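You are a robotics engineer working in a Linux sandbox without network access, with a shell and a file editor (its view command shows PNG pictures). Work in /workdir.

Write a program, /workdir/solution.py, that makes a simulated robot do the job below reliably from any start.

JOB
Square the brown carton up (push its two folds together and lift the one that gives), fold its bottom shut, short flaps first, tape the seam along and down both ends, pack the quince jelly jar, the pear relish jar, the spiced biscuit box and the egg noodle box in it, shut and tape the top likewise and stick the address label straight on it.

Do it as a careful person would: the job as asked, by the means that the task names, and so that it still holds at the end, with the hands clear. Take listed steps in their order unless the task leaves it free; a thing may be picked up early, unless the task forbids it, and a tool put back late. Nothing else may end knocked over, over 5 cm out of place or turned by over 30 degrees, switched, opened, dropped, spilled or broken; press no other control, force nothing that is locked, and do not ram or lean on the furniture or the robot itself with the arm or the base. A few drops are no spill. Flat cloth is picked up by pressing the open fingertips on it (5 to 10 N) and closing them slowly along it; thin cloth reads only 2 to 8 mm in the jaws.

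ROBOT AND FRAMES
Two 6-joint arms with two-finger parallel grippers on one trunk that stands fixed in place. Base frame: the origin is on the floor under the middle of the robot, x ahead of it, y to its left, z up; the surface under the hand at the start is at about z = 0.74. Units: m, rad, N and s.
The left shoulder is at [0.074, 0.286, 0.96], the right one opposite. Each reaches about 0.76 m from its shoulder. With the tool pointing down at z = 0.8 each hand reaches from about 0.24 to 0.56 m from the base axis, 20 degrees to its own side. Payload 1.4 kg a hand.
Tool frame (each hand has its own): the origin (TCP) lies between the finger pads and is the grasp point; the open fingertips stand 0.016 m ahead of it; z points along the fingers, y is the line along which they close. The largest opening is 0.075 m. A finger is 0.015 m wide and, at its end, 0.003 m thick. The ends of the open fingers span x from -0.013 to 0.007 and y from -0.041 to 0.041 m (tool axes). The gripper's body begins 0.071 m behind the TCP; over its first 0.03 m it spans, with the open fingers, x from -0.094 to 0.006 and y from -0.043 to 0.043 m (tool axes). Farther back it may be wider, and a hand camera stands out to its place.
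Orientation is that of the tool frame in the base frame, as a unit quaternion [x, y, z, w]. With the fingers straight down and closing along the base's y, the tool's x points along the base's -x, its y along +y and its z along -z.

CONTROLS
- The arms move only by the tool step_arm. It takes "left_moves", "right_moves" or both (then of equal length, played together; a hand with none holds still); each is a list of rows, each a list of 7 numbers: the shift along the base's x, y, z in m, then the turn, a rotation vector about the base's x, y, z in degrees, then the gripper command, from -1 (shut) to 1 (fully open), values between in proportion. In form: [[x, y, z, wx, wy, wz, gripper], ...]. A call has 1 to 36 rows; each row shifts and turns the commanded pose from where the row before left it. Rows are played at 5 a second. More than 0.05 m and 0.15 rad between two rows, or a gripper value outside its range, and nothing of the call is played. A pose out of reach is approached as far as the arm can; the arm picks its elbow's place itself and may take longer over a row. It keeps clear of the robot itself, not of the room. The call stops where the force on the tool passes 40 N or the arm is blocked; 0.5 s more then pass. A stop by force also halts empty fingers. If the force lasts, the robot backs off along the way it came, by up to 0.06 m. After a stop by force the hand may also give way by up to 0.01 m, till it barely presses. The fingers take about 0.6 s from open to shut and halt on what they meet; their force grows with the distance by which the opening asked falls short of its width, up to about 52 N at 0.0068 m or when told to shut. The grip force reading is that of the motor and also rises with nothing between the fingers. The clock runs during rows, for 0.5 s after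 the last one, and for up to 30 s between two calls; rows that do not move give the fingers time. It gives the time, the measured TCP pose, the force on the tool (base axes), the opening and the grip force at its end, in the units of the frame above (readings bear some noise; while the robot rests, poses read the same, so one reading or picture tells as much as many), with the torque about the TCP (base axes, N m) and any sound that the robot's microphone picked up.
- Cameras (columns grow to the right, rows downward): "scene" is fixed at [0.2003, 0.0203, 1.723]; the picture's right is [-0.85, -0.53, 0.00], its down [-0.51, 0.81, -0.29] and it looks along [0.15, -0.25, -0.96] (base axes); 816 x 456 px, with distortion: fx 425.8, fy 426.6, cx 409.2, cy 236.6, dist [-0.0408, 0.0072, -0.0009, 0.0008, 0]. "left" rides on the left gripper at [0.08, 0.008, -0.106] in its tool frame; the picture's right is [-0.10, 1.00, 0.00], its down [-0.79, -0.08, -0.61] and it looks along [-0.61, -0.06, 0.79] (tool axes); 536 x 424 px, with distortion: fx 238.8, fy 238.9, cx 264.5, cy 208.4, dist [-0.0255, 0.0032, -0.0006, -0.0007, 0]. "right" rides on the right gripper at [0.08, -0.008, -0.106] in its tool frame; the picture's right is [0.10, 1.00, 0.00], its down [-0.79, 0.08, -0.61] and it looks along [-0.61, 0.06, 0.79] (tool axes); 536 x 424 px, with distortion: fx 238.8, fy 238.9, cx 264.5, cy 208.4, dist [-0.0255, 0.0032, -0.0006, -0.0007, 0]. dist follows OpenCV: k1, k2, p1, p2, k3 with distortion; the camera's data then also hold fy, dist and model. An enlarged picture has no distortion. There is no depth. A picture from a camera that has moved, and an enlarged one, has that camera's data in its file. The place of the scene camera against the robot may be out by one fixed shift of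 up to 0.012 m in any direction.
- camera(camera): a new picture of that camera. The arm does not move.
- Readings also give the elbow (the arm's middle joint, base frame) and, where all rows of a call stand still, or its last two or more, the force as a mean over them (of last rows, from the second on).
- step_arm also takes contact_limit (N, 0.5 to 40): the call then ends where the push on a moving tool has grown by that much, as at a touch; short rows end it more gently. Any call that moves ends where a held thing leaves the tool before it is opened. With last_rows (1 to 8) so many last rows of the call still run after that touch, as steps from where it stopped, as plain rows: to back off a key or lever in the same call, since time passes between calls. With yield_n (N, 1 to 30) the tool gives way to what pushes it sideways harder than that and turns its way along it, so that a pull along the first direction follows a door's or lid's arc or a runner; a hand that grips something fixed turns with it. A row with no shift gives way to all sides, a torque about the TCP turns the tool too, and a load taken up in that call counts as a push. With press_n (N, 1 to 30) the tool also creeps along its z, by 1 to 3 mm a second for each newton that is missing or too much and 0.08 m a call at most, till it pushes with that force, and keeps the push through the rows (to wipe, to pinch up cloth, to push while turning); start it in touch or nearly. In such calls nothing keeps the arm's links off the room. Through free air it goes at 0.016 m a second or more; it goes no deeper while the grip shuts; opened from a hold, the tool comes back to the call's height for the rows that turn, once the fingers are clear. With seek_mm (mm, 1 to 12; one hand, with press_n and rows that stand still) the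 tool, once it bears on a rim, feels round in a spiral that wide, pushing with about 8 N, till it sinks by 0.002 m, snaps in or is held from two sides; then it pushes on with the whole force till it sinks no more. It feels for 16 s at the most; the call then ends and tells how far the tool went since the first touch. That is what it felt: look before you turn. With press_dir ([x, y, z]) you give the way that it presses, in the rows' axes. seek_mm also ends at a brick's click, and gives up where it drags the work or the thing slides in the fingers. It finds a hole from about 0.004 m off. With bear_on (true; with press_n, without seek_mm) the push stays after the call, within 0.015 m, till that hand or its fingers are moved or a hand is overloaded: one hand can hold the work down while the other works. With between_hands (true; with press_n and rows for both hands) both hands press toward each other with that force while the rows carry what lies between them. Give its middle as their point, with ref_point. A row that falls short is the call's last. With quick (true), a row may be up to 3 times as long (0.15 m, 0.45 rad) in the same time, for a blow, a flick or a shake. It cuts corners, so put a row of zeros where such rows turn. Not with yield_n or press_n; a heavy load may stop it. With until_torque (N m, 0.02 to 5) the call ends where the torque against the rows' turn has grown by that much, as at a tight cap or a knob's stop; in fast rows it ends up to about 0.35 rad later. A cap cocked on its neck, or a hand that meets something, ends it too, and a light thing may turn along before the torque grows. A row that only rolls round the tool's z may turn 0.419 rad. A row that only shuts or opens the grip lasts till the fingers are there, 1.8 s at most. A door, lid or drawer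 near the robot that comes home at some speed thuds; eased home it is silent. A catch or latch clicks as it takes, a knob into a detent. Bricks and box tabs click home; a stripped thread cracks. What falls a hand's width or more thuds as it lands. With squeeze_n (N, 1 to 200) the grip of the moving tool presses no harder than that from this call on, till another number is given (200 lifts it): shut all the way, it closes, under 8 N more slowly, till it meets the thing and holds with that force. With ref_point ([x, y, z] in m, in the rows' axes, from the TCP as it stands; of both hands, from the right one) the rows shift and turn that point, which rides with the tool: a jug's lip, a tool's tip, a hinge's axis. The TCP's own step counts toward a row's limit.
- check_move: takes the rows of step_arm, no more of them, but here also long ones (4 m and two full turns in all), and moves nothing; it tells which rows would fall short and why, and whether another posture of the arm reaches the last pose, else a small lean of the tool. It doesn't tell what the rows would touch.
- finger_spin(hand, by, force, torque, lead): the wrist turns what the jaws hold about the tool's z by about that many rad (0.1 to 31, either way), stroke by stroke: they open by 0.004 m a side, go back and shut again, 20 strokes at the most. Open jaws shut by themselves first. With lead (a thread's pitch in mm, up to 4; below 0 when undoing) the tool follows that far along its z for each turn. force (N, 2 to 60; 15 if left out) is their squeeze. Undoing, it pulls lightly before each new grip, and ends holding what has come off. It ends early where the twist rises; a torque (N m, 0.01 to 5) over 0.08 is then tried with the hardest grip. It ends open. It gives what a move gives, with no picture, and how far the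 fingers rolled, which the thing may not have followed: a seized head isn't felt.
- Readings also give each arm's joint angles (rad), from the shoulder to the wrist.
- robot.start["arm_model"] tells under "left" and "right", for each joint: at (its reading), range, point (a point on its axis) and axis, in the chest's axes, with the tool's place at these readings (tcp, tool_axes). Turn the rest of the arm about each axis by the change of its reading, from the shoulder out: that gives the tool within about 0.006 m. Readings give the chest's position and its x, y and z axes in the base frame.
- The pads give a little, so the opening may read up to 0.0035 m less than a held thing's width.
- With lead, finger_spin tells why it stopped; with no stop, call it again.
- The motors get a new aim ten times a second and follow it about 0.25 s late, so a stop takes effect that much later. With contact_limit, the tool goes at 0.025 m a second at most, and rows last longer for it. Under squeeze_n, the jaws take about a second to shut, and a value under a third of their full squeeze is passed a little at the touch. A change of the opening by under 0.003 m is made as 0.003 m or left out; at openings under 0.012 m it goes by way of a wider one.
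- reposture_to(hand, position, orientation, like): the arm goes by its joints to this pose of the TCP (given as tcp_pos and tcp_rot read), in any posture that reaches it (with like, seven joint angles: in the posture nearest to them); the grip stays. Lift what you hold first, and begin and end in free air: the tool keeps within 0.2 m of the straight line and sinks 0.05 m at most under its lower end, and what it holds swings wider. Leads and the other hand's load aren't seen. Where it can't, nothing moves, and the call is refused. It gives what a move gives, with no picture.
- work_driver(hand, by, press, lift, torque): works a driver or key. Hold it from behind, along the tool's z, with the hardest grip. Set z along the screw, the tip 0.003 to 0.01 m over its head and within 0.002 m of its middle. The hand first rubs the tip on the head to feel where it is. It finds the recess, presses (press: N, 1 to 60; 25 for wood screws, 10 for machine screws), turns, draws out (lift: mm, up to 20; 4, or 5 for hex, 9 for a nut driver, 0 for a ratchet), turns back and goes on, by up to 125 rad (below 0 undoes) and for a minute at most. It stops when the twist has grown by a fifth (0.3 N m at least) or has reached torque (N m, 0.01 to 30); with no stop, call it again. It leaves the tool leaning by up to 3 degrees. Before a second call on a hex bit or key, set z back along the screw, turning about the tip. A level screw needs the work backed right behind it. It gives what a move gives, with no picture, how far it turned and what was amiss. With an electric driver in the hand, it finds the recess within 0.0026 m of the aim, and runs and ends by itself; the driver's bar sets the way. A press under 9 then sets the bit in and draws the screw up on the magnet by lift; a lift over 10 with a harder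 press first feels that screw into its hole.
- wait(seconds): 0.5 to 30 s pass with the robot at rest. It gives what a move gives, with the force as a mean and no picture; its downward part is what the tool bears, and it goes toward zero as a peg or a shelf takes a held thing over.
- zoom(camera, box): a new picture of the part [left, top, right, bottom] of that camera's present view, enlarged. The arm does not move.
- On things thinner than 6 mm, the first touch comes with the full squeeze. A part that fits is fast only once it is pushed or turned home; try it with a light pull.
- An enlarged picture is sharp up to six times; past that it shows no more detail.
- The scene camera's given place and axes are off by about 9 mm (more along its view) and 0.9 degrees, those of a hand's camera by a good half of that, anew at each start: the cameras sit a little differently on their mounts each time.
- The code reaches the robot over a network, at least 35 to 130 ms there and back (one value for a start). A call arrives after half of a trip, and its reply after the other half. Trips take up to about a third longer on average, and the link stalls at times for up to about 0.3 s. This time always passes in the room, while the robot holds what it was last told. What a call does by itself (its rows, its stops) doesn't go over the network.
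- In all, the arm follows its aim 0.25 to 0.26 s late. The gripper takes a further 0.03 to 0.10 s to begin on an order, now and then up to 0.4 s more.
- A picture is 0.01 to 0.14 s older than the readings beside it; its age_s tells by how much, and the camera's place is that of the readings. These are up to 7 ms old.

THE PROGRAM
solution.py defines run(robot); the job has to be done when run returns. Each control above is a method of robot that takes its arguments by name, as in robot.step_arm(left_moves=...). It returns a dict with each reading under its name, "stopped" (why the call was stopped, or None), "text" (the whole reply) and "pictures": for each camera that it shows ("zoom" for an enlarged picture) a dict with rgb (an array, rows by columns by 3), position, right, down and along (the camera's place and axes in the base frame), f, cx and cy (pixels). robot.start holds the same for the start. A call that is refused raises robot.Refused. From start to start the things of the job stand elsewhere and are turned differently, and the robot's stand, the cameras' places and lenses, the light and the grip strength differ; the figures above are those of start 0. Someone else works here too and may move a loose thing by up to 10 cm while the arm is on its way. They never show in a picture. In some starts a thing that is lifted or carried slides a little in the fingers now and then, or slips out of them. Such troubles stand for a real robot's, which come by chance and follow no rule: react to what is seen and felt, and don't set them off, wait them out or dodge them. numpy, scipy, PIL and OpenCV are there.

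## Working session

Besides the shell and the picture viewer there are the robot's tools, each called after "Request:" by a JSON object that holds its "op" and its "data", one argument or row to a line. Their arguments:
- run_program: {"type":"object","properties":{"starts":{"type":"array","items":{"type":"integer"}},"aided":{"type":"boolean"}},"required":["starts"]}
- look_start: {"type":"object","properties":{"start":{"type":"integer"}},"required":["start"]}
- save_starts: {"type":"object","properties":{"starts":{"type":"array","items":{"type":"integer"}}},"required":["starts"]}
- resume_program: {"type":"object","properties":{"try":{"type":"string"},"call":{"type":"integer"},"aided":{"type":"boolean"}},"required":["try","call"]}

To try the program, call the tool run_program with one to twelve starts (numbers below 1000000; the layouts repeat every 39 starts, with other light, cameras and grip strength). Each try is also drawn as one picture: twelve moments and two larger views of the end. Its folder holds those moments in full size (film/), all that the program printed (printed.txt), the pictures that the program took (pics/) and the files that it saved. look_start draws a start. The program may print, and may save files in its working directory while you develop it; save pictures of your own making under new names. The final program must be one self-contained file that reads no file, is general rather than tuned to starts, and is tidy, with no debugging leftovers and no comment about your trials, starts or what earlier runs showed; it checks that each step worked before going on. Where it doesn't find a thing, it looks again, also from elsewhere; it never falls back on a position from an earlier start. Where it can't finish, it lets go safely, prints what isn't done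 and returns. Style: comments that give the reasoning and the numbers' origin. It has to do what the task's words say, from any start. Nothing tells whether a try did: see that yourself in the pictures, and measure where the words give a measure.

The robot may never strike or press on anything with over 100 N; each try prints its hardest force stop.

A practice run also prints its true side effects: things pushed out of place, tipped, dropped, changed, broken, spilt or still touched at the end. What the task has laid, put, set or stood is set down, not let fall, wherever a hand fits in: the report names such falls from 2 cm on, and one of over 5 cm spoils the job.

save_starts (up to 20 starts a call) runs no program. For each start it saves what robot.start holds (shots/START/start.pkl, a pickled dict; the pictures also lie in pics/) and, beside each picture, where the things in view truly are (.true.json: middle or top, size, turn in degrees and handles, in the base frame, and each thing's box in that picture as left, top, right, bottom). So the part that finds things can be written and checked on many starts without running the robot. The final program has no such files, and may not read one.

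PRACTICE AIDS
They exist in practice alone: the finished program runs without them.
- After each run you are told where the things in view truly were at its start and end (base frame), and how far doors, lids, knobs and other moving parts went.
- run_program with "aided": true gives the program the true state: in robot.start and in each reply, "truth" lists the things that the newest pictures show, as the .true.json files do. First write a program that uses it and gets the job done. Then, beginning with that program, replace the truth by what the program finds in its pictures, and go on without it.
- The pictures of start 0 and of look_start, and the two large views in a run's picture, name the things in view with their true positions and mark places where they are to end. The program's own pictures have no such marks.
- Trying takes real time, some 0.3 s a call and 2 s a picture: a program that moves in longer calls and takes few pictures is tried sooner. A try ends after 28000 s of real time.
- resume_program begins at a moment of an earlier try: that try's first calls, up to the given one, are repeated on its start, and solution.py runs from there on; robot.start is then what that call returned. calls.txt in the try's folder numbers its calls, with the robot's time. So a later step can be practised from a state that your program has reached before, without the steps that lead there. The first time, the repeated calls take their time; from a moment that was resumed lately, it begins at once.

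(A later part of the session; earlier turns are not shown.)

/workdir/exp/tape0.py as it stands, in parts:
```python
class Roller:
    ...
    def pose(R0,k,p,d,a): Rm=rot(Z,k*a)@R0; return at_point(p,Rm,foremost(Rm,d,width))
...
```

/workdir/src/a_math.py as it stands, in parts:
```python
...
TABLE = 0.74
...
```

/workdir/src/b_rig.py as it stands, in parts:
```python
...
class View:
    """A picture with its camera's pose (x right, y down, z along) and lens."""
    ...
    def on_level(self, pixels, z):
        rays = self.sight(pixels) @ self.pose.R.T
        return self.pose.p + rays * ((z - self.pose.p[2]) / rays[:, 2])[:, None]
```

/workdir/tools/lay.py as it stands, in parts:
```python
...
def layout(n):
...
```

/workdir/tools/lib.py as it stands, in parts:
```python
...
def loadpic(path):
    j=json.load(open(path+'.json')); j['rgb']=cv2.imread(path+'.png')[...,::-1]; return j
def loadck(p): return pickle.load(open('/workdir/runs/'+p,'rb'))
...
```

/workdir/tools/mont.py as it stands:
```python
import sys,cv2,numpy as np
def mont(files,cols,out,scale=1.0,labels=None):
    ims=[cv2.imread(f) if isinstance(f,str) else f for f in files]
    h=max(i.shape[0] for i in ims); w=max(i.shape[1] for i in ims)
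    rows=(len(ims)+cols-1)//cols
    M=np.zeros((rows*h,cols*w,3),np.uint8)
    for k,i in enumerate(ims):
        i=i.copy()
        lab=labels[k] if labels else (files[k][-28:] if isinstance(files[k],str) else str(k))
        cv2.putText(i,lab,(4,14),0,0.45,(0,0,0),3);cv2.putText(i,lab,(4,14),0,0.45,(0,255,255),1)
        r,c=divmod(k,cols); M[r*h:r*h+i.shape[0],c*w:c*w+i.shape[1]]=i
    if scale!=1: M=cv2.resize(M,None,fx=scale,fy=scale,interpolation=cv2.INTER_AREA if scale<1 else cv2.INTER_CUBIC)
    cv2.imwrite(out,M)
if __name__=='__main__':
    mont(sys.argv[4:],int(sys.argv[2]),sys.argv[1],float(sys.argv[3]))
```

Request:
{"op": "run_program", "data": {
  "starts": [11,45,15,70,86,23],
  "aided": true
}}

```text
start 11: the program ran to its end; ended at 66 s after 40 calls; force stops 0; side effects: none; picture: runs/040_start11/film.png
truly, at the start (base frame, m): brown carton middle [0.353, -0.291, 0.742], turned -66.0 degrees; quince jelly jar middle [0.517, -0.029, 0.782], turned 101.0 degrees; brown carton inside top [0.312, -0.309, 0.811], turned -66.0 degrees; pear relish jar middle [0.499, 0.065, 0.782], turned 101.0 degrees; spiced biscuit box middle [0.435, -0.05, 0.776], turned 101.0 degrees; egg noodle box middle [0.413, 0.058, 0.781], turned 101.0 degrees; address label middle [0.307, -0.021, 0.823], turned 101.0 degrees; brown carton left bottom flap middle [0.267, -0.299, 0.748], turned to 0.0 degrees (shut 90.0, open 0.0); brown carton left wall middle [0.342, -0.266, 0.748], turned to 2.0 degrees (shut 90.0, open 0.0); brown carton front bottom flap middle [0.275, -0.326, 0.742], turned to 0.0 degrees (shut 90.0, open 0.0); brown carton left top flap middle [0.416, -0.233, 0.748], turned to 0.0 degrees (shut 90.0, open 0.0);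 brown carton front top flap middle [0.431, -0.257, 0.742], turned to 0.0 degrees (shut 90.0, open 0.0); brown carton back bottom flap middle [0.329, -0.449, 0.75], turned to 0.0 degrees (shut 90.0, open 0.0); brown carton back wall middle [0.407, -0.415, 0.75], turned to 178.0 degrees (shut 90.0, open 0.0); brown carton back top flap middle [0.485, -0.381, 0.75], turned to 0.0 degrees (shut 90.0, open 0.0); label feeder middle [0.281, -0.026, 0.785], turned 101.0 degrees
truly, at the end (base frame, m): brown carton middle [0.353, -0.291, 0.742], turned -66.0 degrees; quince jelly jar middle [0.517, -0.029, 0.782], turned 101.0 degrees; brown carton inside top [0.312, -0.309, 0.811], turned -66.0 degrees; pear relish jar middle [0.499, 0.065, 0.782], turned 101.0 degrees; spiced biscuit box middle [0.435, -0.05, 0.776], turned 101.0 degrees; egg noodle box middle [0.413, 0.058, 0.781], turned 101.0 degrees; address label middle [0.307, -0.021, 0.823], turned 101.0 degrees; brown carton back bottom flap middle [0.329, -0.449, 0.75], turned to 0.0 degrees (shut 90.0, open 0.0); brown carton front bottom flap middle [0.275, -0.326, 0.742], turned to 0.0 degrees (shut 90.0, open 0.0); blue tape gun middle [0.378, -0.659, 0.777], turned 18.0 degrees; brown carton left bottom flap middle [0.267, -0.299, 0.748], turned to 0.0 degrees (shut 90.0, open 0.0); brown carton back wall middle [0.407, -0.415, 0.75], turned to 178.0 degrees (shut 90.0, open 0.0); parts board middle [0.379, -0.659, 0.744], turned -72.0 degrees; brown carton left wall middle [0.342, -0.266, 0.748], turned to 2.0 degrees (shut 90.0, open 0.0); brown carton back top flap middle [0.485, -0.381, 0.75], turned to 0.0 degrees (shut 90.0, open 0.0)
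truly, parts that move: brown carton left bottom flap turns from 90 (shut) to 0 (open) degrees: 0 at the start, 0 to 0 on the way, 0 at the end; brown carton left wall turns from 90 (shut) to 0 (open) degrees: 2 at the start, 2 to 2 on the way, 2 at the end; brown carton front bottom flap turns from 90 (shut) to 0 (open) degrees: 0 at the start, 0 to 0 on the way, 0 at the end; brown carton left top flap turns from 90 (shut) to 0 (open) degrees: 0 at the start, 0 to 0 on the way, 0 at the end; brown carton front top flap turns from 90 (shut) to 0 (open) degrees: 0 at the start, 0 to 0 on the way, 0 at the end; brown carton back bottom flap turns from 90 (shut) to 0 (open) degrees: 0 at the start, 0 to 0 on the way, 0 at the end; brown carton back wall turns from 90 (shut) to 0 (open) degrees: 178 at the start, 178 to 178 on the way, 178 at the end; brown carton back top flap turns from 90 (shut) to 0 (open) degrees: 0 at the start, 0 to 0 on the way, 0 at the end
calibration: [122  16  30  48  17  25  38  38  37  91  43  29  36  89  39  69  41] [-2.93  0.38 -0.62  3.   -1.1  -0.61] [ 2.65 -0.7   0.   -3.82  0.67 -2.82]
== ck cal call 40 t=62.4
real 22:05:17 22:06:37

start 45: the program ran to its end; ended at 67 s after 40 calls; force stops 0; side effects: none; picture: runs/040_start45/film.png
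truly, at the start (base frame, m): quince jelly jar middle [0.663, 0.072, 0.782], turned 99.0 degrees; brown carton inside top [0.451, -0.146, 0.811], turned -93.0 degrees; pear relish jar middle [0.649, 0.167, 0.782], turned 99.0 degrees; spiced biscuit box middle [0.58, 0.055, 0.776], turned 99.0 degrees; egg noodle box middle [0.563, 0.163, 0.781], turned 99.0 degrees; address label middle [0.454, 0.088, 0.823], turned 99.0 degrees; brown carton left bottom flap middle [0.416, -0.117, 0.748], turned to 0.0 degrees (shut 90.0, open 0.0); brown carton front bottom flap middle [0.411, -0.144, 0.742], turned to 0.0 degrees (shut 90.0, open 0.0); brown carton back bottom flap middle [0.404, -0.279, 0.75], turned to 0.0 degrees (shut 90.0, open 0.0); label feeder middle [0.428, 0.084, 0.785], turned 99.0 degrees; brown carton left wall middle [0.497, -0.121, 0.748], turned to 2.0 degrees (shut 90.0, open 0.0); brown carton back wall middle [0.489, -0.283, 0.75], turned to 178.0 degrees (shut 90.0, open 0.0); brown carton left top flap middle [0.578, -0.125, 0.748], turned to 0.0 degrees (shut 90.0, open 0.0); brown carton front top flap middle [0.581, -0.153, 0.742], turned to 0.0 degrees (shut 90.0, open 0.0); parts board middle [0.528, 0.099, 0.744], turned 99.0 degrees
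truly, at the end (base frame, m): brown carton middle [0.496, -0.149, 0.742], turned -93.0 degrees; quince jelly jar middle [0.663, 0.072, 0.782], turned 99.0 degrees; brown carton inside top [0.451, -0.146, 0.811], turned -93.0 degrees; pear relish jar middle [0.649, 0.167, 0.782], turned 99.0 degrees; spiced biscuit box middle [0.58, 0.055, 0.776], turned 99.0 degrees; egg noodle box middle [0.563, 0.163, 0.781], turned 99.0 degrees; address label middle [0.454, 0.088, 0.823], turned 99.0 degrees; brown carton right bottom flap middle [0.407, -0.307, 0.744], turned to -0.0 degrees (shut 90.0, open 0.0); brown carton back bottom flap middle [0.404, -0.279, 0.75], turned to 0.0 degrees (shut 90.0, open 0.0); blue tape gun middle [0.526, -0.477, 0.777], turned -3.0 degrees; parts board middle [0.528, -0.477, 0.744], turned -93.0 degrees
truly, parts that move: brown carton left bottom flap turns from 90 (shut) to 0 (open) degrees: 0 at the start, 0 to 0 on the way, 0 at the end; brown carton front bottom flap turns from 90 (shut) to 0 (open) degrees: 0 at the start, 0 to 0 on the way, 0 at the end; brown carton back bottom flap turns from 90 (shut) to 0 (open) degrees: 0 at the start, 0 to 0 on the way, 0 at the end; brown carton left wall turns from 90 (shut) to 0 (open) degrees: 2 at the start, 2 to 2 on the way, 2 at the end; brown carton back wall turns from 90 (shut) to 0 (open) degrees: 178 at the start, 178 to 178 on the way, 178 at the end; brown carton left top flap turns from 90 (shut) to 0 (open) degrees: 0 at the start, 0 to 0 on the way, 0 at the end; brown carton front top flap turns from 90 (shut) to 0 (open) degrees: 0 at the start, 0 to 0 on the way, 0 at the end; brown carton back top flap turns from 90 (shut) to 0 (open) degrees: 0 at the start, 0 to 0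 on the way, 0 at the end
calibration: [204  71  60  74  89 109 105 156  58 169  53  87  90 168 136 113  81] [ 0.68 -0.28  0.35  0.67 -0.79 -3.01] [-0.95  0.    0.2   3.19 -0.72 -1.38]
== ck cal call 40 t=63.5
real 22:05:17 22:06:41

start 15: the program ran to its end; ended at 67 s after 40 calls; force stops 0; side effects: none; picture: runs/040_start15/film.png
truly, at the start (base frame, m): quince jelly jar middle [0.368, 0.026, 0.782], turned -92.0 degrees; brown carton inside top [0.397, -0.269, 0.811], turned -87.0 degrees; pear relish jar middle [0.365, -0.07, 0.782], turned -92.0 degrees; spiced biscuit box middle [0.453, 0.027, 0.776], turned -92.0 degrees; egg noodle box middle [0.449, -0.083, 0.781], turned -92.0 degrees; address label middle [0.571, -0.029, 0.823], turned -92.0 degrees; brown carton left bottom flap middle [0.359, -0.243, 0.748], turned to 0.0 degrees (shut 90.0, open 0.0); brown carton front bottom flap middle [0.357, -0.271, 0.742], turned to 0.0 degrees (shut 90.0, open 0.0); brown carton back bottom flap middle [0.364, -0.406, 0.75], turned to 0.0 degrees (shut 90.0, open 0.0); brown carton left wall middle [0.44, -0.239, 0.748], turned to 2.0 degrees (shut 90.0, open 0.0); brown carton back wall middle [0.449, -0.401, 0.75], turned to 178.0 degrees (shut 90.0, open 0.0); brown carton left top flap middle [0.521, -0.235, 0.748], turned to 0.0 degrees (shut 90.0, open 0.0); brown carton front top flap middle [0.527, -0.262, 0.742], turned to 0.0 degrees (shut 90.0, open 0.0); brown carton back top flap middle [0.533, -0.397, 0.75], turned to 0.0 degrees (shut 90.0, open 0.0); parts board middle [0.496, -0.027, 0.744], turned -92.0 degrees; blue tape gun middle [0.473, -0.591, 0.777], turned 11.0 degrees
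truly, at the end (base frame, m): brown carton middle [0.442, -0.267, 0.742], turned -87.0 degrees; quince jelly jar middle [0.368, 0.026, 0.782], turned -92.0 degrees; brown carton inside top [0.397, -0.269, 0.811], turned -87.0 degrees; pear relish jar middle [0.365, -0.07, 0.782], turned -92.0 degrees; spiced biscuit box middle [0.453, 0.027, 0.776], turned -92.0 degrees; egg noodle box middle [0.449, -0.083, 0.781], turned -92.0 degrees; address label middle [0.571, -0.029, 0.823], turned -92.0 degrees; brown carton back bottom flap middle [0.364, -0.406, 0.75], turned to 0.0 degrees (shut 90.0, open 0.0); brown carton back wall middle [0.449, -0.401, 0.75], turned to 178.0 degrees (shut 90.0, open 0.0); brown carton front bottom flap middle [0.357, -0.271, 0.742], turned to 0.0 degrees (shut 90.0, open 0.0); blue tape gun middle [0.473, -0.591, 0.777], turned 11.0 degrees; brown carton left bottom flap middle [0.359, -0.243, 0.748], turned to 0.0 degrees (shut 90.0, open 0.0); parts board middle [0.475, -0.591, 0.744], turned -79.0 degrees; brown carton back top flap middle [0.533, -0.397, 0.75], turned to 0.0 degrees (shut 90.0, open 0.0)
truly, parts that move: brown carton left bottom flap turns from 90 (shut) to 0 (open) degrees: 0 at the start, 0 to 0 on the way, 0 at the end; brown carton front bottom flap turns from 90 (shut) to 0 (open) degrees: 0 at the start, 0 to 0 on the way, 0 at the end; brown carton back bottom flap turns from 90 (shut) to 0 (open) degrees: 0 at the start, 0 to 0 on the way, 0 at the end; brown carton left wall turns from 90 (shut) to 0 (open) degrees: 2 at the start, 2 to 2 on the way, 2 at the end; brown carton back wall turns from 90 (shut) to 0 (open) degrees: 178 at the start, 178 to 178 on the way, 178 at the end; brown carton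 left top flap turns from 90 (shut) to 0 (open) degrees: 0 at the start, 0 to 0 on the way, 0 at the end; brown carton front top flap turns from 90 (shut) to 0 (open) degrees: 0 at the start, 0 to 0 on the way, 0 at the end; brown carton back top flap turns from 90 (shut) to 0 (open) degrees: 0 at the start, 0 to 0 on the way, 0 at the end
calibration: [139  21  67 122  19  31 109  32  41  86  38  37  30  69  41  36  52] [ 1.04 -0.03 -0.69  1.87  0.25  0.88] [ 0.35  0.36 -0.73  3.24  3.28 -0.74]
== ck cal call 40 t=63.5
real 22:05:53 22:07:15

start 70: the program ran to its end; ended at 68 s after 40 calls; force stops 0; side effects: none; picture: runs/040_start70/film.png
truly, at the start (base frame, m): quince jelly jar middle [0.36, 0.264, 0.782], turned -96.0 degrees; brown carton inside top [0.419, -0.027, 0.811], turned -122.0 degrees; pear relish jar middle [0.35, 0.168, 0.782], turned -96.0 degrees; spiced biscuit box middle [0.445, 0.259, 0.776], turned -96.0 degrees; egg noodle box middle [0.434, 0.15, 0.781], turned -96.0 degrees; address label middle [0.559, 0.195, 0.823], turned -96.0 degrees; brown carton back bottom flap middle [0.313, -0.119, 0.75], turned to 0.0 degrees (shut 90.0, open 0.0); brown carton right bottom flap middle [0.301, -0.144, 0.744], turned to -0.0 degrees (shut 90.0, open 0.0); brown carton back wall middle [0.385, -0.164, 0.75], turned to 178.0 degrees (shut 90.0, open 0.0); brown carton front bottom flap middle [0.385, -0.005, 0.742], turned to 0.0 degrees (shut 90.0, open 0.0); brown carton left bottom flap middle [0.403, 0.016, 0.748], turned to 0.0 degrees (shut 90.0, open 0.0); brown carton left wall middle [0.471, -0.027, 0.748], turned to 2.0 degrees (shut 90.0, open 0.0); brown carton back top flap middle [0.457, -0.21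, 0.75], turned to 0.0 degrees (shut 90.0, open 0.0); brown carton front top flap middle [0.529, -0.096, 0.742], turned to 0.0 degrees (shut 90.0, open 0.0); brown carton left top flap middle [0.54, -0.07, 0.748], turned to 0.0 degrees (shut 90.0, open 0.0); parts board middle [0.485, 0.203, 0.744], turned -96.0 degrees
truly, at the end (base frame, m): brown carton middle [0.457, -0.05, 0.742], turned -122.0 degrees; quince jelly jar middle [0.36, 0.264, 0.782], turned -96.0 degrees; brown carton inside top [0.419, -0.027, 0.811], turned -122.0 degrees; pear relish jar middle [0.35, 0.168, 0.782], turned -96.0 degrees; spiced biscuit box middle [0.445, 0.259, 0.776], turned -96.0 degrees; egg noodle box middle [0.434, 0.15, 0.781], turned -96.0 degrees; address label middle [0.559, 0.195, 0.823], turned -96.0 degrees; blue tape gun middle [0.47, -0.423, 0.777], turned 5.0 degrees; parts board middle [0.471, -0.423, 0.744], turned -85.0 degrees
truly, parts that move: brown carton back bottom flap turns from 90 (shut) to 0 (open) degrees: 0 at the start, 0 to 0 on the way, 0 at the end; brown carton right bottom flap turns from 90 (shut) to 0 (open) degrees: -0 at the start, -0 to -0 on the way, -0 at the end; brown carton back wall turns from 90 (shut) to 0 (open) degrees: 178 at the start, 178 to 178 on the way, 178 at the end; brown carton front bottom flap turns from 90 (shut) to 0 (open) degrees: 0 at the start, 0 to 0 on the way, 0 at the end; brown carton left bottom flap turns from 90 (shut) to 0 (open) degrees: 0 at the start, 0 to 0 on the way, 0 at the end; brown carton left wall turns from 90 (shut) to 0 (open) degrees: 2 at the start, 2 to 2 on the way, 2 at the end; brown carton back top flap turns from 90 (shut) to 0 (open) degrees: 0 at the start, 0 to 0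 on the way, 0 at the end; brown carton front top flap turns from 90 (shut) to 0 (open) degrees: 0 at the start, 0 to 0 on the way, 0 at the end
calibration: [132  18  13  25 106  87  27 120  22  21  27  26  80  54  32  90  25] [-2.04  0.16 -0.37  3.75  0.16 -0.54] [ 2.11  0.15 -0.77 -1.25 -0.29  0.27]
== ck cal call 40 t=64.0
real 22:05:18 22:06:42

start 86: the program ran to its end; ended at 67 s after 40 calls; force stops 0; side effects: none; picture: runs/040_start86/film.png
truly, at the start (base frame, m): brown carton middle [0.522, -0.212, 0.742], turned -67.0 degrees; quince jelly jar middle [0.372, 0.089, 0.782], turned -90.0 degrees; brown carton inside top [0.481, -0.229, 0.811], turned -67.0 degrees; pear relish jar middle [0.372, -0.007, 0.782], turned -90.0 degrees; spiced biscuit box middle [0.457, 0.094, 0.776], turned -90.0 degrees; egg noodle box middle [0.458, -0.016, 0.781], turned -89.0 degrees; address label middle [0.577, 0.043, 0.823], turned -89.0 degrees; brown carton left bottom flap middle [0.436, -0.218, 0.748], turned to 0.0 degrees (shut 90.0, open 0.0); brown carton front bottom flap middle [0.443, -0.245, 0.742], turned to 0.0 degrees (shut 90.0, open 0.0); brown carton left wall middle [0.511, -0.186, 0.748], turned to 2.0 degrees (shut 90.0, open 0.0); parts board middle [0.502, 0.042, 0.744], turned -89.0 degrees; brown carton back bottom flap middle [0.497, -0.369, 0.75], turned to 0.0 degrees (shut 90.0, open 0.0); brown carton left top flap middle [0.585, -0.154, 0.748], turned to 0.0 degrees (shut 90.0, open 0.0); label feeder middle [0.603, 0.043, 0.785], turned -89.0 degrees; brown carton back wall middle [0.575, -0.335, 0.75], turned to 178.0 degrees (shut 90.0, open 0.0); brown carton front top flap middle [0.6, -0.178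, 0.742], turned to 0.0 degrees (shut 90.0, open 0.0)
truly, at the end (base frame, m): brown carton middle [0.522, -0.212, 0.742], turned -67.0 degrees; quince jelly jar middle [0.372, 0.089, 0.782], turned -90.0 degrees; brown carton inside top [0.481, -0.229, 0.811], turned -67.0 degrees; pear relish jar middle [0.372, -0.007, 0.782], turned -90.0 degrees; spiced biscuit box middle [0.457, 0.094, 0.776], turned -90.0 degrees; egg noodle box middle [0.458, -0.016, 0.781], turned -89.0 degrees; address label middle [0.577, 0.043, 0.823], turned -89.0 degrees; brown carton back bottom flap middle [0.497, -0.369, 0.75], turned to 0.0 degrees (shut 90.0, open 0.0); brown carton right bottom flap middle [0.511, -0.393, 0.744], turned to -0.0 degrees (shut 90.0, open 0.0); brown carton front bottom flap middle [0.443, -0.245, 0.742], turned to 0.0 degrees (shut 90.0, open 0.0)
truly, parts that move: brown carton left bottom flap turns from 90 (shut) to 0 (open) degrees: 0 at the start, 0 to 0 on the way, 0 at the end; brown carton front bottom flap turns from 90 (shut) to 0 (open) degrees: 0 at the start, 0 to 0 on the way, 0 at the end; brown carton left wall turns from 90 (shut) to 0 (open) degrees: 2 at the start, 2 to 2 on the way, 2 at the end; brown carton back bottom flap turns from 90 (shut) to 0 (open) degrees: 0 at the start, 0 to 0 on the way, 0 at the end; brown carton left top flap turns from 90 (shut) to 0 (open) degrees: 0 at the start, 0 to 0 on the way, 0 at the end; brown carton back wall turns from 90 (shut) to 0 (open) degrees: 178 at the start, 178 to 178 on the way, 178 at the end; brown carton front top flap turns from 90 (shut) to 0 (open) degrees: 0 at the start, 0 to 0 on the way, 0 at the end; brown carton back top flap turns from 90 (shut) to 0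 (open) degrees: 0 at the start, 0 to 0 on the way, 0 at the end
calibration: [177  31  60  75  52  57 117  84  41 140  49  55  58  83  74 115 116] [ 1.82 -0.3  -0.75  0.09  0.58 -3.66] [-1.47  0.16 -0.66  3.87 -0.55 -0.65]
== ck cal call 40 t=63.1
real 22:05:54 22:07:14

start 23: the program ran to its end; ended at 68 s after 40 calls; force stops 0; side effects: none; picture: runs/040_start23/film.png
truly, at the start (base frame, m): brown carton middle [0.353, -0.28, 0.742], turned -76.0 degrees; quince jelly jar middle [0.263, 0.023, 0.782], turned -89.0 degrees; brown carton inside top [0.31, -0.291, 0.811], turned -76.0 degrees; pear relish jar middle [0.264, -0.073, 0.782], turned -89.0 degrees; spiced biscuit box middle [0.348, 0.027, 0.776], turned -89.0 degrees; egg noodle box middle [0.349, -0.083, 0.781], turned -89.0 degrees; address label middle [0.469, -0.024, 0.823], turned -89.0 degrees; brown carton left wall middle [0.346, -0.253, 0.748], turned to 2.0 degrees (shut 90.0, open 0.0); brown carton left bottom flap middle [0.267, -0.273, 0.748], turned to 0.0 degrees (shut 90.0, open 0.0); brown carton front bottom flap middle [0.27, -0.301, 0.742], turned to 0.0 degrees (shut 90.0, open 0.0); brown carton back wall middle [0.386, -0.41, 0.75], turned to 178.0 degrees (shut 90.0, open 0.0); brown carton back bottom flap middle [0.304, -0.431, 0.75], turned to 0.0 degrees (shut 90.0, open 0.0); brown carton left top flap middle [0.425, -0.233, 0.748], turned to 0.0 degrees (shut 90.0, open 0.0); brown carton front top flap middle [0.435, -0.258, 0.742], turned to 0.0 degrees (shut 90.0, open 0.0); brown carton back top flap middle [0.469, -0.389, 0.75], turned to 0.0 degrees (shut 90.0, open 0.0); parts board middle [0.394, -0.024, 0.744], turned -89.0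 degrees
truly, at the end (base frame, m): brown carton middle [0.353, -0.28, 0.742], turned -76.0 degrees; quince jelly jar middle [0.263, 0.023, 0.782], turned -89.0 degrees; brown carton inside top [0.31, -0.291, 0.811], turned -76.0 degrees; pear relish jar middle [0.264, -0.073, 0.782], turned -89.0 degrees; spiced biscuit box middle [0.348, 0.027, 0.776], turned -89.0 degrees; egg noodle box middle [0.349, -0.083, 0.781], turned -89.0 degrees; address label middle [0.469, -0.024, 0.823], turned -89.0 degrees; brown carton back bottom flap middle [0.304, -0.431, 0.75], turned to 0.0 degrees (shut 90.0, open 0.0); brown carton back wall middle [0.386, -0.41, 0.75], turned to 178.0 degrees (shut 90.0, open 0.0); blue tape gun middle [0.379, -0.649, 0.777], turned 1.0 degrees; brown carton front bottom flap middle [0.27, -0.301, 0.742], turned to 0.0 degrees (shut 90.0, open 0.0); brown carton left bottom flap middle [0.267, -0.273, 0.748], turned to 0.0 degrees (shut 90.0, open 0.0); parts board middle [0.38, -0.649, 0.744], turned -89.0 degrees; brown carton left wall middle [0.346, -0.253, 0.748], turned to 2.0 degrees (shut 90.0, open 0.0); brown carton back top flap middle [0.469, -0.389, 0.75], turned to 0.0 degrees (shut 90.0, open 0.0); brown carton front top flap middle [0.435, -0.258, 0.742], turned to 0.0 degrees (shut 90.0, open 0.0)
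truly, parts that move: brown carton left wall turns from 90 (shut) to 0 (open) degrees: 2 at the start, 2 to 2 on the way, 2 at the end; brown carton left bottom flap turns from 90 (shut) to 0 (open) degrees: 0 at the start, 0 to 0 on the way, 0 at the end; brown carton front bottom flap turns from 90 (shut) to 0 (open) degrees: 0 at the start, 0 to 0 on the way, 0 at the end; brown carton back wall turns from 90 (shut) to 0 (open) degrees: 178 at the start, 178 to 178 on the way, 178 at the end; brown carton back bottom flap turns from 90 (shut) to 0 (open) degrees: 0 at the start, 0 to 0 on the way, 0 at the end; brown carton left top flap turns from 90 (shut) to 0 (open) degrees: 0 at the start, 0 to 0 on the way, 0 at the end; brown carton front top flap turns from 90 (shut) to 0 (open) degrees: 0 at the start, 0 to 0 on the way, 0 at the end; brown carton back top flap turns from 90 (shut) to 0 (open) degrees: 0 at the start, 0 to 0 on the way, 0 at the end
calibration: [ 79  25  27  19  26  42  34  67  26  69  46  33  36 100  61  70  37] [ 0.79 -0.24 -0.02 -1.91 -0.52 -0.59] [-1.61  0.08 -0.05  0.19 -2.25  1.21]
== ck cal call 40 t=64.2
real 22:05:18 22:06:44
```

```bash
cd /workdir; ls runs | tail -7; ls -la --time-style=full-iso runs/04*/views.pkl | cut -c30-
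```

```text
039_start28
040_start11
040_start15
040_start23
040_start45
040_start70
040_start86
4959 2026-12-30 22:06:37.661683219 +0000 runs/040_start11/views.pkl
4763 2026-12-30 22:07:15.845685044 +0000 runs/040_start15/views.pkl
5199 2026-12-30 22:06:44.073683525 +0000 runs/040_start23/views.pkl
3843 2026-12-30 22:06:41.877683420 +0000 runs/040_start45/views.pkl
3585 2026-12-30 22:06:42.345683442 +0000 runs/040_start70/views.pkl
3759 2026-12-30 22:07:14.919531172 +0000 runs/040_start86/views.pkl
```

```bash
cd /workdir; python3 tools/mont.py view/m.png 2 0.85 runs/040_*/pics/002_scene.png
```

```text
(no output)
```

View /workdir/view/m.png

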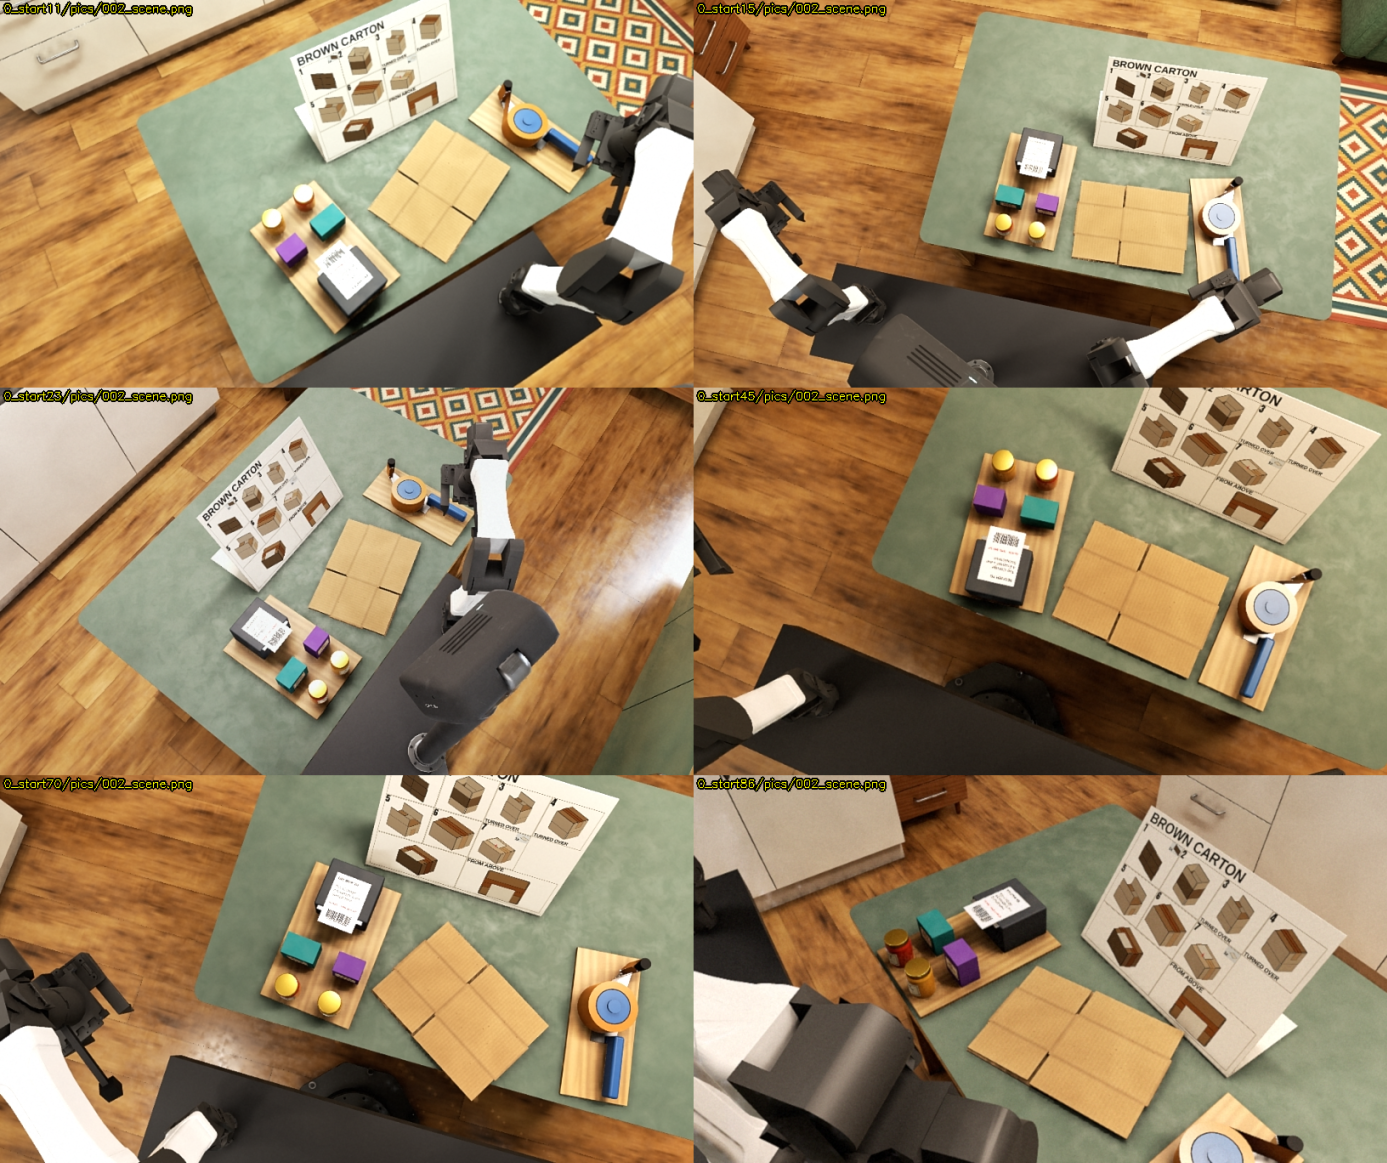

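```bash
cd /workdir; cat > tools/t4.py <<'E'
exec(open('/workdir/tools/lay.py').read().split("if __name__")[0])
for n in range(0,39):
    v=View(loadpic(f'shots/{n}/pics/000_scene')); o=layout(n); c=v.on_level([(408,228)],TABLE)[0]
    print(n,v.pose.p.round(2),'f%d'%v.f,v.size,'sees',c[:2].round(2),'K',o['K'].p[:2].round(2),end=' | ' if n%2==0 else '\n')
print()
for r in ('016_start28/ck_cal.pkl','034_start28/ck_ready.pkl'):
    T=loadck(r)[3]
    for k in ('leaflet','parts board','label feeder','blue tape gun'): print(k,T.get(k))
for d in sorted(glob.glob('runs/040*')):
    T=loadck(d[5:]+'/views.pkl')[2]; print(d,[(x['name'],x['centre'],x['size'],x['yaw']) for x in T if x['name'] in('leaflet','parts board')])
E
python3 tools/t4.py
```

```text
0 [0.2  0.02 1.72] f425 (816, 456) sees [ 0.37 -0.25] K [ 0.4  -0.23] | 1 [ 0.29 -0.21  1.69] f601 (816, 456) sees [0.43 0.02] K [ 0.46 -0.08]
2 [0.2  0.19 1.8 ] f562 (816, 456) sees [ 0.49 -0.31] K [ 0.5  -0.27] | 3 [ 0.16 -0.13  1.85] f601 (816, 456) sees [ 0.45 -0.03] K [ 0.42 -0.21]
4 [0.06 0.06 1.67] f568 (816, 456) sees [0.46 0.01] K [ 0.44 -0.07] | 5 [ 0.27 -0.7   1.45] f601 (816, 456) sees [ 0.51 -0.02] K [ 0.48 -0.12]
6 [ 0.1  -0.59  1.51] f576 (816, 456) sees [ 0.68 -0.04] K [ 0.5  -0.15] | 7 [ 0.2  -0.01  1.75] f493 (816, 456) sees [ 0.44 -0.06] K [ 0.42 -0.12]
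8 [ 0.32 -0.15  1.72] f553 (816, 456) sees [ 0.5  -0.12] K [ 0.52 -0.21] | 9 [ 0.25 -0.21  1.71] f601 (816, 456) sees [ 0.47 -0.05] K [ 0.48 -0.17]
10 [ 0.3  -0.12  1.7 ] f601 (816, 456) sees [0.46 0.04] K [ 0.47 -0.05] | 11 [0.12 0.08 1.81] f518 (816, 456) sees [ 0.48 -0.12] K [ 0.35 -0.29]
12 [ 0.19 -0.23  1.68] f601 (816, 456) sees [0.43 0.06] K [ 0.48 -0.07] | 13 [ 0.1  -0.38  1.99] f601 (816, 456) sees [0.51 0.03] K [ 0.51 -0.11]
14 [0.09 0.71 1.92] f573 (816, 456) sees [ 0.45 -0.04] K [ 0.51 -0.12] | 15 [ 0.06 -0.15  2.2 ] f601 (816, 456) sees [ 0.51 -0.06] K [ 0.44 -0.27]
16 [0.32 0.02 1.82] f595 (816, 456) sees [0.53 0.02] K [ 0.53 -0.26] | 17 [ 0.17 -0.43  1.98] f601 (816, 456) sees [0.54 0.03] K [ 0.52 -0.12]
18 [ 0.05 -0.92  1.67] f601 (816, 456) sees [0.43 0.11] K [ 0.37 -0.12] | 19 [-0.    0.33  2.12] f569 (816, 456) sees [ 0.49 -0.05] K [ 0.45 -0.13]
20 [0.05 0.24 2.  ] f601 (816, 456) sees [ 0.54 -0.18] K [ 0.46 -0.12] | 21 [ 0.1  -0.27  2.06] f601 (816, 456) sees [ 0.43 -0.02] K [ 0.4 -0.1]
22 [ 0.26 -0.21  1.7 ] f556 (816, 456) sees [ 0.45 -0.13] K [ 0.47 -0.23] | 23 [-0.01  0.23  2.1 ] f601 (816, 456) sees [ 0.4  -0.31] K [ 0.35 -0.28]
24 [0.13 0.46 1.66] f415 (816, 456) sees [ 0.37 -0.14] K [ 0.46 -0.26] | 25 [ 0.25 -0.62  1.53] f505 (816, 456) sees [0.54 0.07] K [ 0.44 -0.1 ]
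26 [0.03 0.12 2.13] f601 (816, 456) sees [ 0.46 -0.19] K [ 0.44 -0.21] | 27 [0.22 0.   1.82] f601 (816, 456) sees [0.49 0.02] K [ 0.49 -0.21]
28 [0.18 0.04 1.83] f601 (816, 456) sees [0.5  0.04] K [ 0.47 -0.17] | 29 [ 0.3  -0.34  1.69] f516 (816, 456) sees [ 0.47 -0.02] K [ 0.49 -0.18]
30 [0.1 0.5 1.6] f432 (816, 456) sees [ 0.38 -0.1 ] K [ 0.46 -0.2 ] | 31 [ 0.26 -0.21  1.68] f601 (816, 456) sees [0.44 0.08] K [ 0.46 -0.05]
32 [0.09 0.26 1.78] f524 (816, 456) sees [ 0.42 -0.16] K [ 0.41 -0.12] | 33 [-0.05  0.22  2.11] f601 (816, 456) sees [ 0.47 -0.24] K [ 0.4  -0.21]
34 [ 0.16 -0.38  2.06] f601 (816, 456) sees [ 0.5  -0.02] K [ 0.46 -0.09] | 35 [ 0.17 -0.21  1.68] f601 (816, 456) sees [0.42 0.08] K [ 0.44 -0.06]
36 [ 0.18 -0.75  1.41] f601 (816, 456) sees [ 0.48 -0.07] K [ 0.41 -0.17] | 37 [ 0.05 -0.08  1.7 ] f595 (816, 456) sees [0.43 0.03] K [ 0.4  -0.08]
38 [0.18 0.03 1.82] f525 (816, 456) sees [0.48 0.01] K [ 0.38 -0.24] | 
leaflet {'name': 'leaflet', 'centre': [0.777, -0.272, 0.873], 'size': [0.42, 0.193, 0.265], 'yaw': -90.0, 'tilt': 0, 'foot_top_z': [0.74, 1.005]}
parts board {'name': 'parts board', 'centre': [0.476, -0.552, 0.744], 'size': [0.15, 0.33, 0.008], 'yaw': -101.0, 'tilt': 0, 'foot_top_z': [0.74, 0.748]}
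label feeder {'name': 'label feeder', 'centre': [0.592, 0.071, 0.785], 'size': [0.12, 0.118, 0.075], 'yaw': -95.0, 'tilt': 0, 'foot_top_z': [0.748, 0.823]}
blue tape gun {'name': 'blue tape gun', 'centre': [0.475, -0.551, 0.777], 'size': [0.307, 0.125, 0.058], 'yaw': -11.0, 'tilt': 0, 'foot_top_z': [0.748, 0.806], 'handles': [[0.38, -0.551, 0.777]]}
leaflet {'name': 'leaflet', 'centre': [0.777, -0.272, 0.873], 'size': [0.42, 0.193, 0.265], 'yaw': -90.0, 'tilt': 0, 'foot_top_z': [0.74, 1.005]}
parts board {'name': 'parts board', 'centre': [0.4588, -0.5663, 0.744], 'size': [0.15, 0.33, 0.008], 'yaw': -102.25, 'tilt': 0, 'foot_top_z': [0.74, 0.748]}
label feeder {'name': 'label feeder', 'centre': [0.5885, 0.0561, 0.785], 'size': [0.12, 0.118, 0.075], 'yaw': -96.25, 'tilt': 0, 'foot_top_z': [0.748, 0.823]}
blue tape gun {'name': 'blue tape gun', 'centre': [0.421, -0.4234, 0.958], 'size': [0.307, 0.125, 0.058], 'yaw': 77.75, 'tilt': 96, 'foot_top_z': [0.795, 1.122], 'handles': [[0.4101, -0.4622, 1.045]]}
runs/040_start11 [('parts board', [0.379, -0.659, 0.744], [0.15, 0.33, 0.008], -72.0)]
runs/040_start15 [('parts board', [0.475, -0.591, 0.744], [0.15, 0.33, 0.008], -79.0)]
runs/040_start23 [('parts board', [0.38, -0.649, 0.744], [0.15, 0.33, 0.008], -89.0)]
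runs/040_start45 [('parts board', [0.528, -0.477, 0.744], [0.15, 0.33, 0.008], -93.0)]
runs/040_start70 [('parts board', [0.471, -0.423, 0.744], [0.15, 0.33, 0.008], -85.0)]
runs/040_start86 []
```

```bash
cd /workdir; cat > tools/t5.py <<'E'
exec(open('/workdir/tools/lay.py').read().split("if __name__")[0])
import collections
S=collections.defaultdict(list)
def feat(c): l=np.log(np.asarray(c,float)+8); return np.array([l[...,0]-l[...,1],l[...,2]-l[...,1],l[...,1]])
for n in range(39):
  for cam in('scene','left','right'):
    v=View(loadpic(f'shots/{n}/pics/000_{cam}')); F=feat(cv2.blur(v.rgb,(3,3))); g=(F[0]<0.02)&(F[1]<-0.05)&(F[0]>-0.4)&(F[2]>4.2)&(F[0]+F[1]<-0.15)
    if g.mean()<0.03: continue
    t=np.median(F[:,g],1); S['table '+cam].append(t)
    if cam!='scene': continue
    for x in json.load(open(f'shots/{n}/pics/000_{cam}.true.json'))['things']:
        if 'box' not in x or 'centre' not in x: continue
        l,tp,r,b=x['box']; cx,cy=(l+r)//2,(tp+b)//2
        if not(3<cx<812 and 3<cy<452): continue
        nm=x['name']; nm='carton' if 'carton' in nm else nm
        S[nm].append(np.median(F[:,cy-2:cy+3,cx-2:cx+3].reshape(3,-1),1)-t)
for k,a in S.items():
    a=np.array(a); print('%-20s %3d'%(k,len(a)),*[np.percentile(a[:,i],(3,25,50,75,97)).round(2) for i in range(3)])
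E
python3 tools/t5.py; python3 tools/mont.py view/m.png 3 0.55 runs/040_start86/pics/03[789]_zoom.png runs/040_start15/pics/03[789]_zoom.png;  ls runs/040_start86/pics | tail -8
```

```text
table scene           38 [-0.11 -0.07 -0.05 -0.02 -0.  ] [-0.26 -0.23 -0.2  -0.18 -0.13] [4.76 4.87 4.94 5.07 5.24]
quince jelly jar      37 [0.02 0.17 0.29 0.37 1.41] [-1.05 -0.89 -0.73 -0.21  0.14] [-1.7  -0.1   0.1   0.35  0.68]
pear relish jar       37 [0.03 0.15 0.26 0.35 0.61] [-1.04 -0.87 -0.79 -0.42  0.02] [-0.44 -0.02  0.23  0.43  0.53]
egg noodle box        35 [0.44 0.55 0.59 0.62 0.78] [0.63 0.79 0.87 0.92 1.05] [-1.44 -0.56 -0.49 -0.44 -0.27]
address label         38 [0.01 0.03 0.05 0.07 0.13] [0.1  0.16 0.19 0.22 0.26] [-0.26  0.49  0.58  0.65  0.73]
carton               294 [0.15 0.23 0.28 0.32 0.37] [-0.32 -0.29 -0.26 -0.23  0.09] [-1.    0.1   0.16  0.2   0.5 ]
parts board           34 [-0.61  0.12  0.38  0.41  0.46] [-0.41 -0.34 -0.21  0.07  0.23] [-1.05 -0.47 -0.31 -0.02  0.5 ]
label feeder          23 [0.   0.04 0.06 0.07 0.15] [0.09 0.16 0.19 0.21 0.24] [-0.76  0.46  0.5   0.59  0.68]
table left            38 [-0.11 -0.07 -0.05 -0.03  0.01] [-0.29 -0.23 -0.2  -0.16 -0.12] [4.72 4.81 4.91 5.03 5.16]
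table right           39 [-0.11 -0.08 -0.05 -0.02  0.01] [-0.31 -0.24 -0.2  -0.18 -0.12] [4.6  4.75 4.88 5.04 5.15]
spiced biscuit box    36 [-0.85 -0.79 -0.75 -0.71  0.16] [0.09 0.13 0.15 0.15 0.17] [-0.72  0.07  0.11  0.15  0.21]
blue tape gun          3 [-0.01  0.01  0.04  0.2   0.34] [-0.23 -0.08  0.08  0.23  0.36] [0.12 0.15 0.2  0.28 0.36]
046_zoom.json
046_zoom.png
047_zoom.json
047_zoom.png
048_zoom.json
048_zoom.png
049_scene.json
049_scene.png[ WARN:0@0.008] global loadsave.cpp:275 findDecoder imread_('runs/040_start86/pics/03[789]_zoom.png'): can't open/read file: check file path/integrity
[ WARN:0@0.008] global loadsave.cpp:275 findDecoder imread_('runs/040_start15/pics/03[789]_zoom.png'): can't open/read file: check file path/integrity
Traceback (most recent call last):
  File "/workdir/tools/mont.py", line 15, in <module>
    mont(sys.argv[4:],int(sys.argv[2]),sys.argv[1],float(sys.argv[3]))
    ~~~~^^^^^^^^^^^^^^^^^^^^^^^^^^^^^^^^^^^^^^^^^^^^^^^^^^^^^^^^^^^^^^
  File "/workdir/tools/mont.py", line 4, in mont
    h=max(i.shape[0] for i in ims); w=max(i.shape[1] for i in ims)
  File "/workdir/tools/mont.py", line 4, in <genexpr>
    h=max(i.shape[0] for i in ims); w=max(i.shape[1] for i in ims)
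          ^^^^^^^
AttributeError: 'NoneType' object has no attribute 'shape'
```

View /workdir/view/m.png

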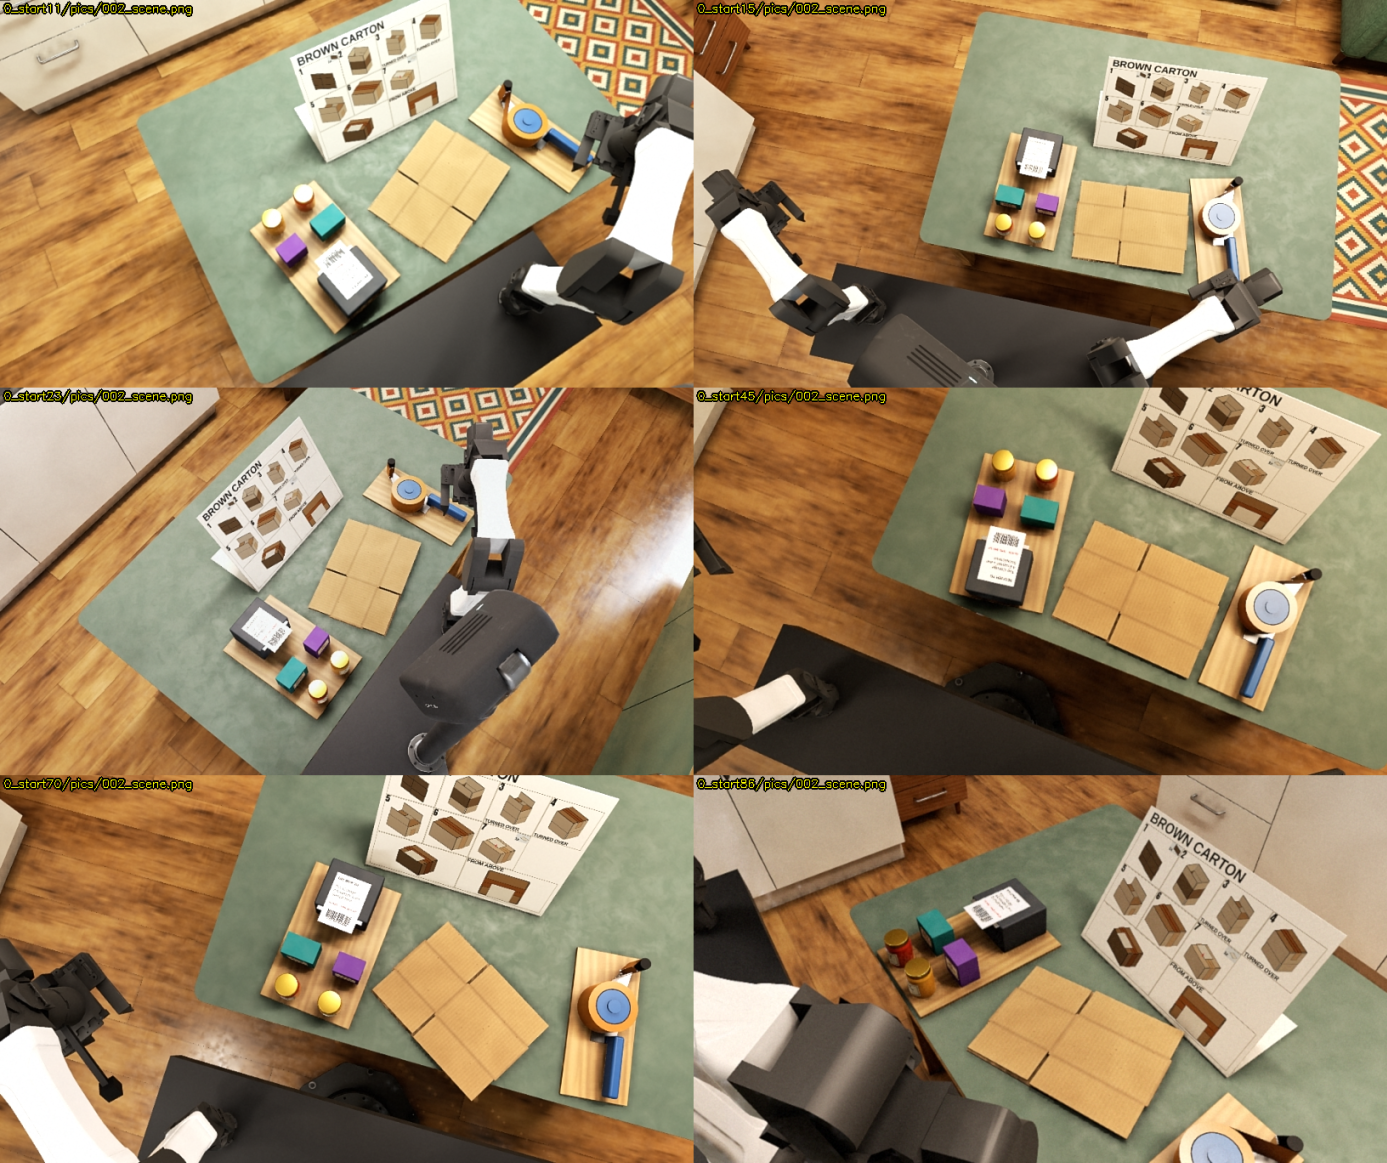

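```bash
cd /workdir; python3 tools/mont.py view/m.png 4 0.6 $(ls runs/040_start86/pics/*_left.png runs/040_start86/pics/*_right.png | grep -v 000_); python3 tools/mont.py view/a.png 2 0.8 runs/040_start86/pics/046_zoom.png runs/040_start15/pics/046_zoom.png runs/040_start15/pics/047_zoom.png runs/040_start45/pics/048_zoom.png
```

```text
(no output)
```

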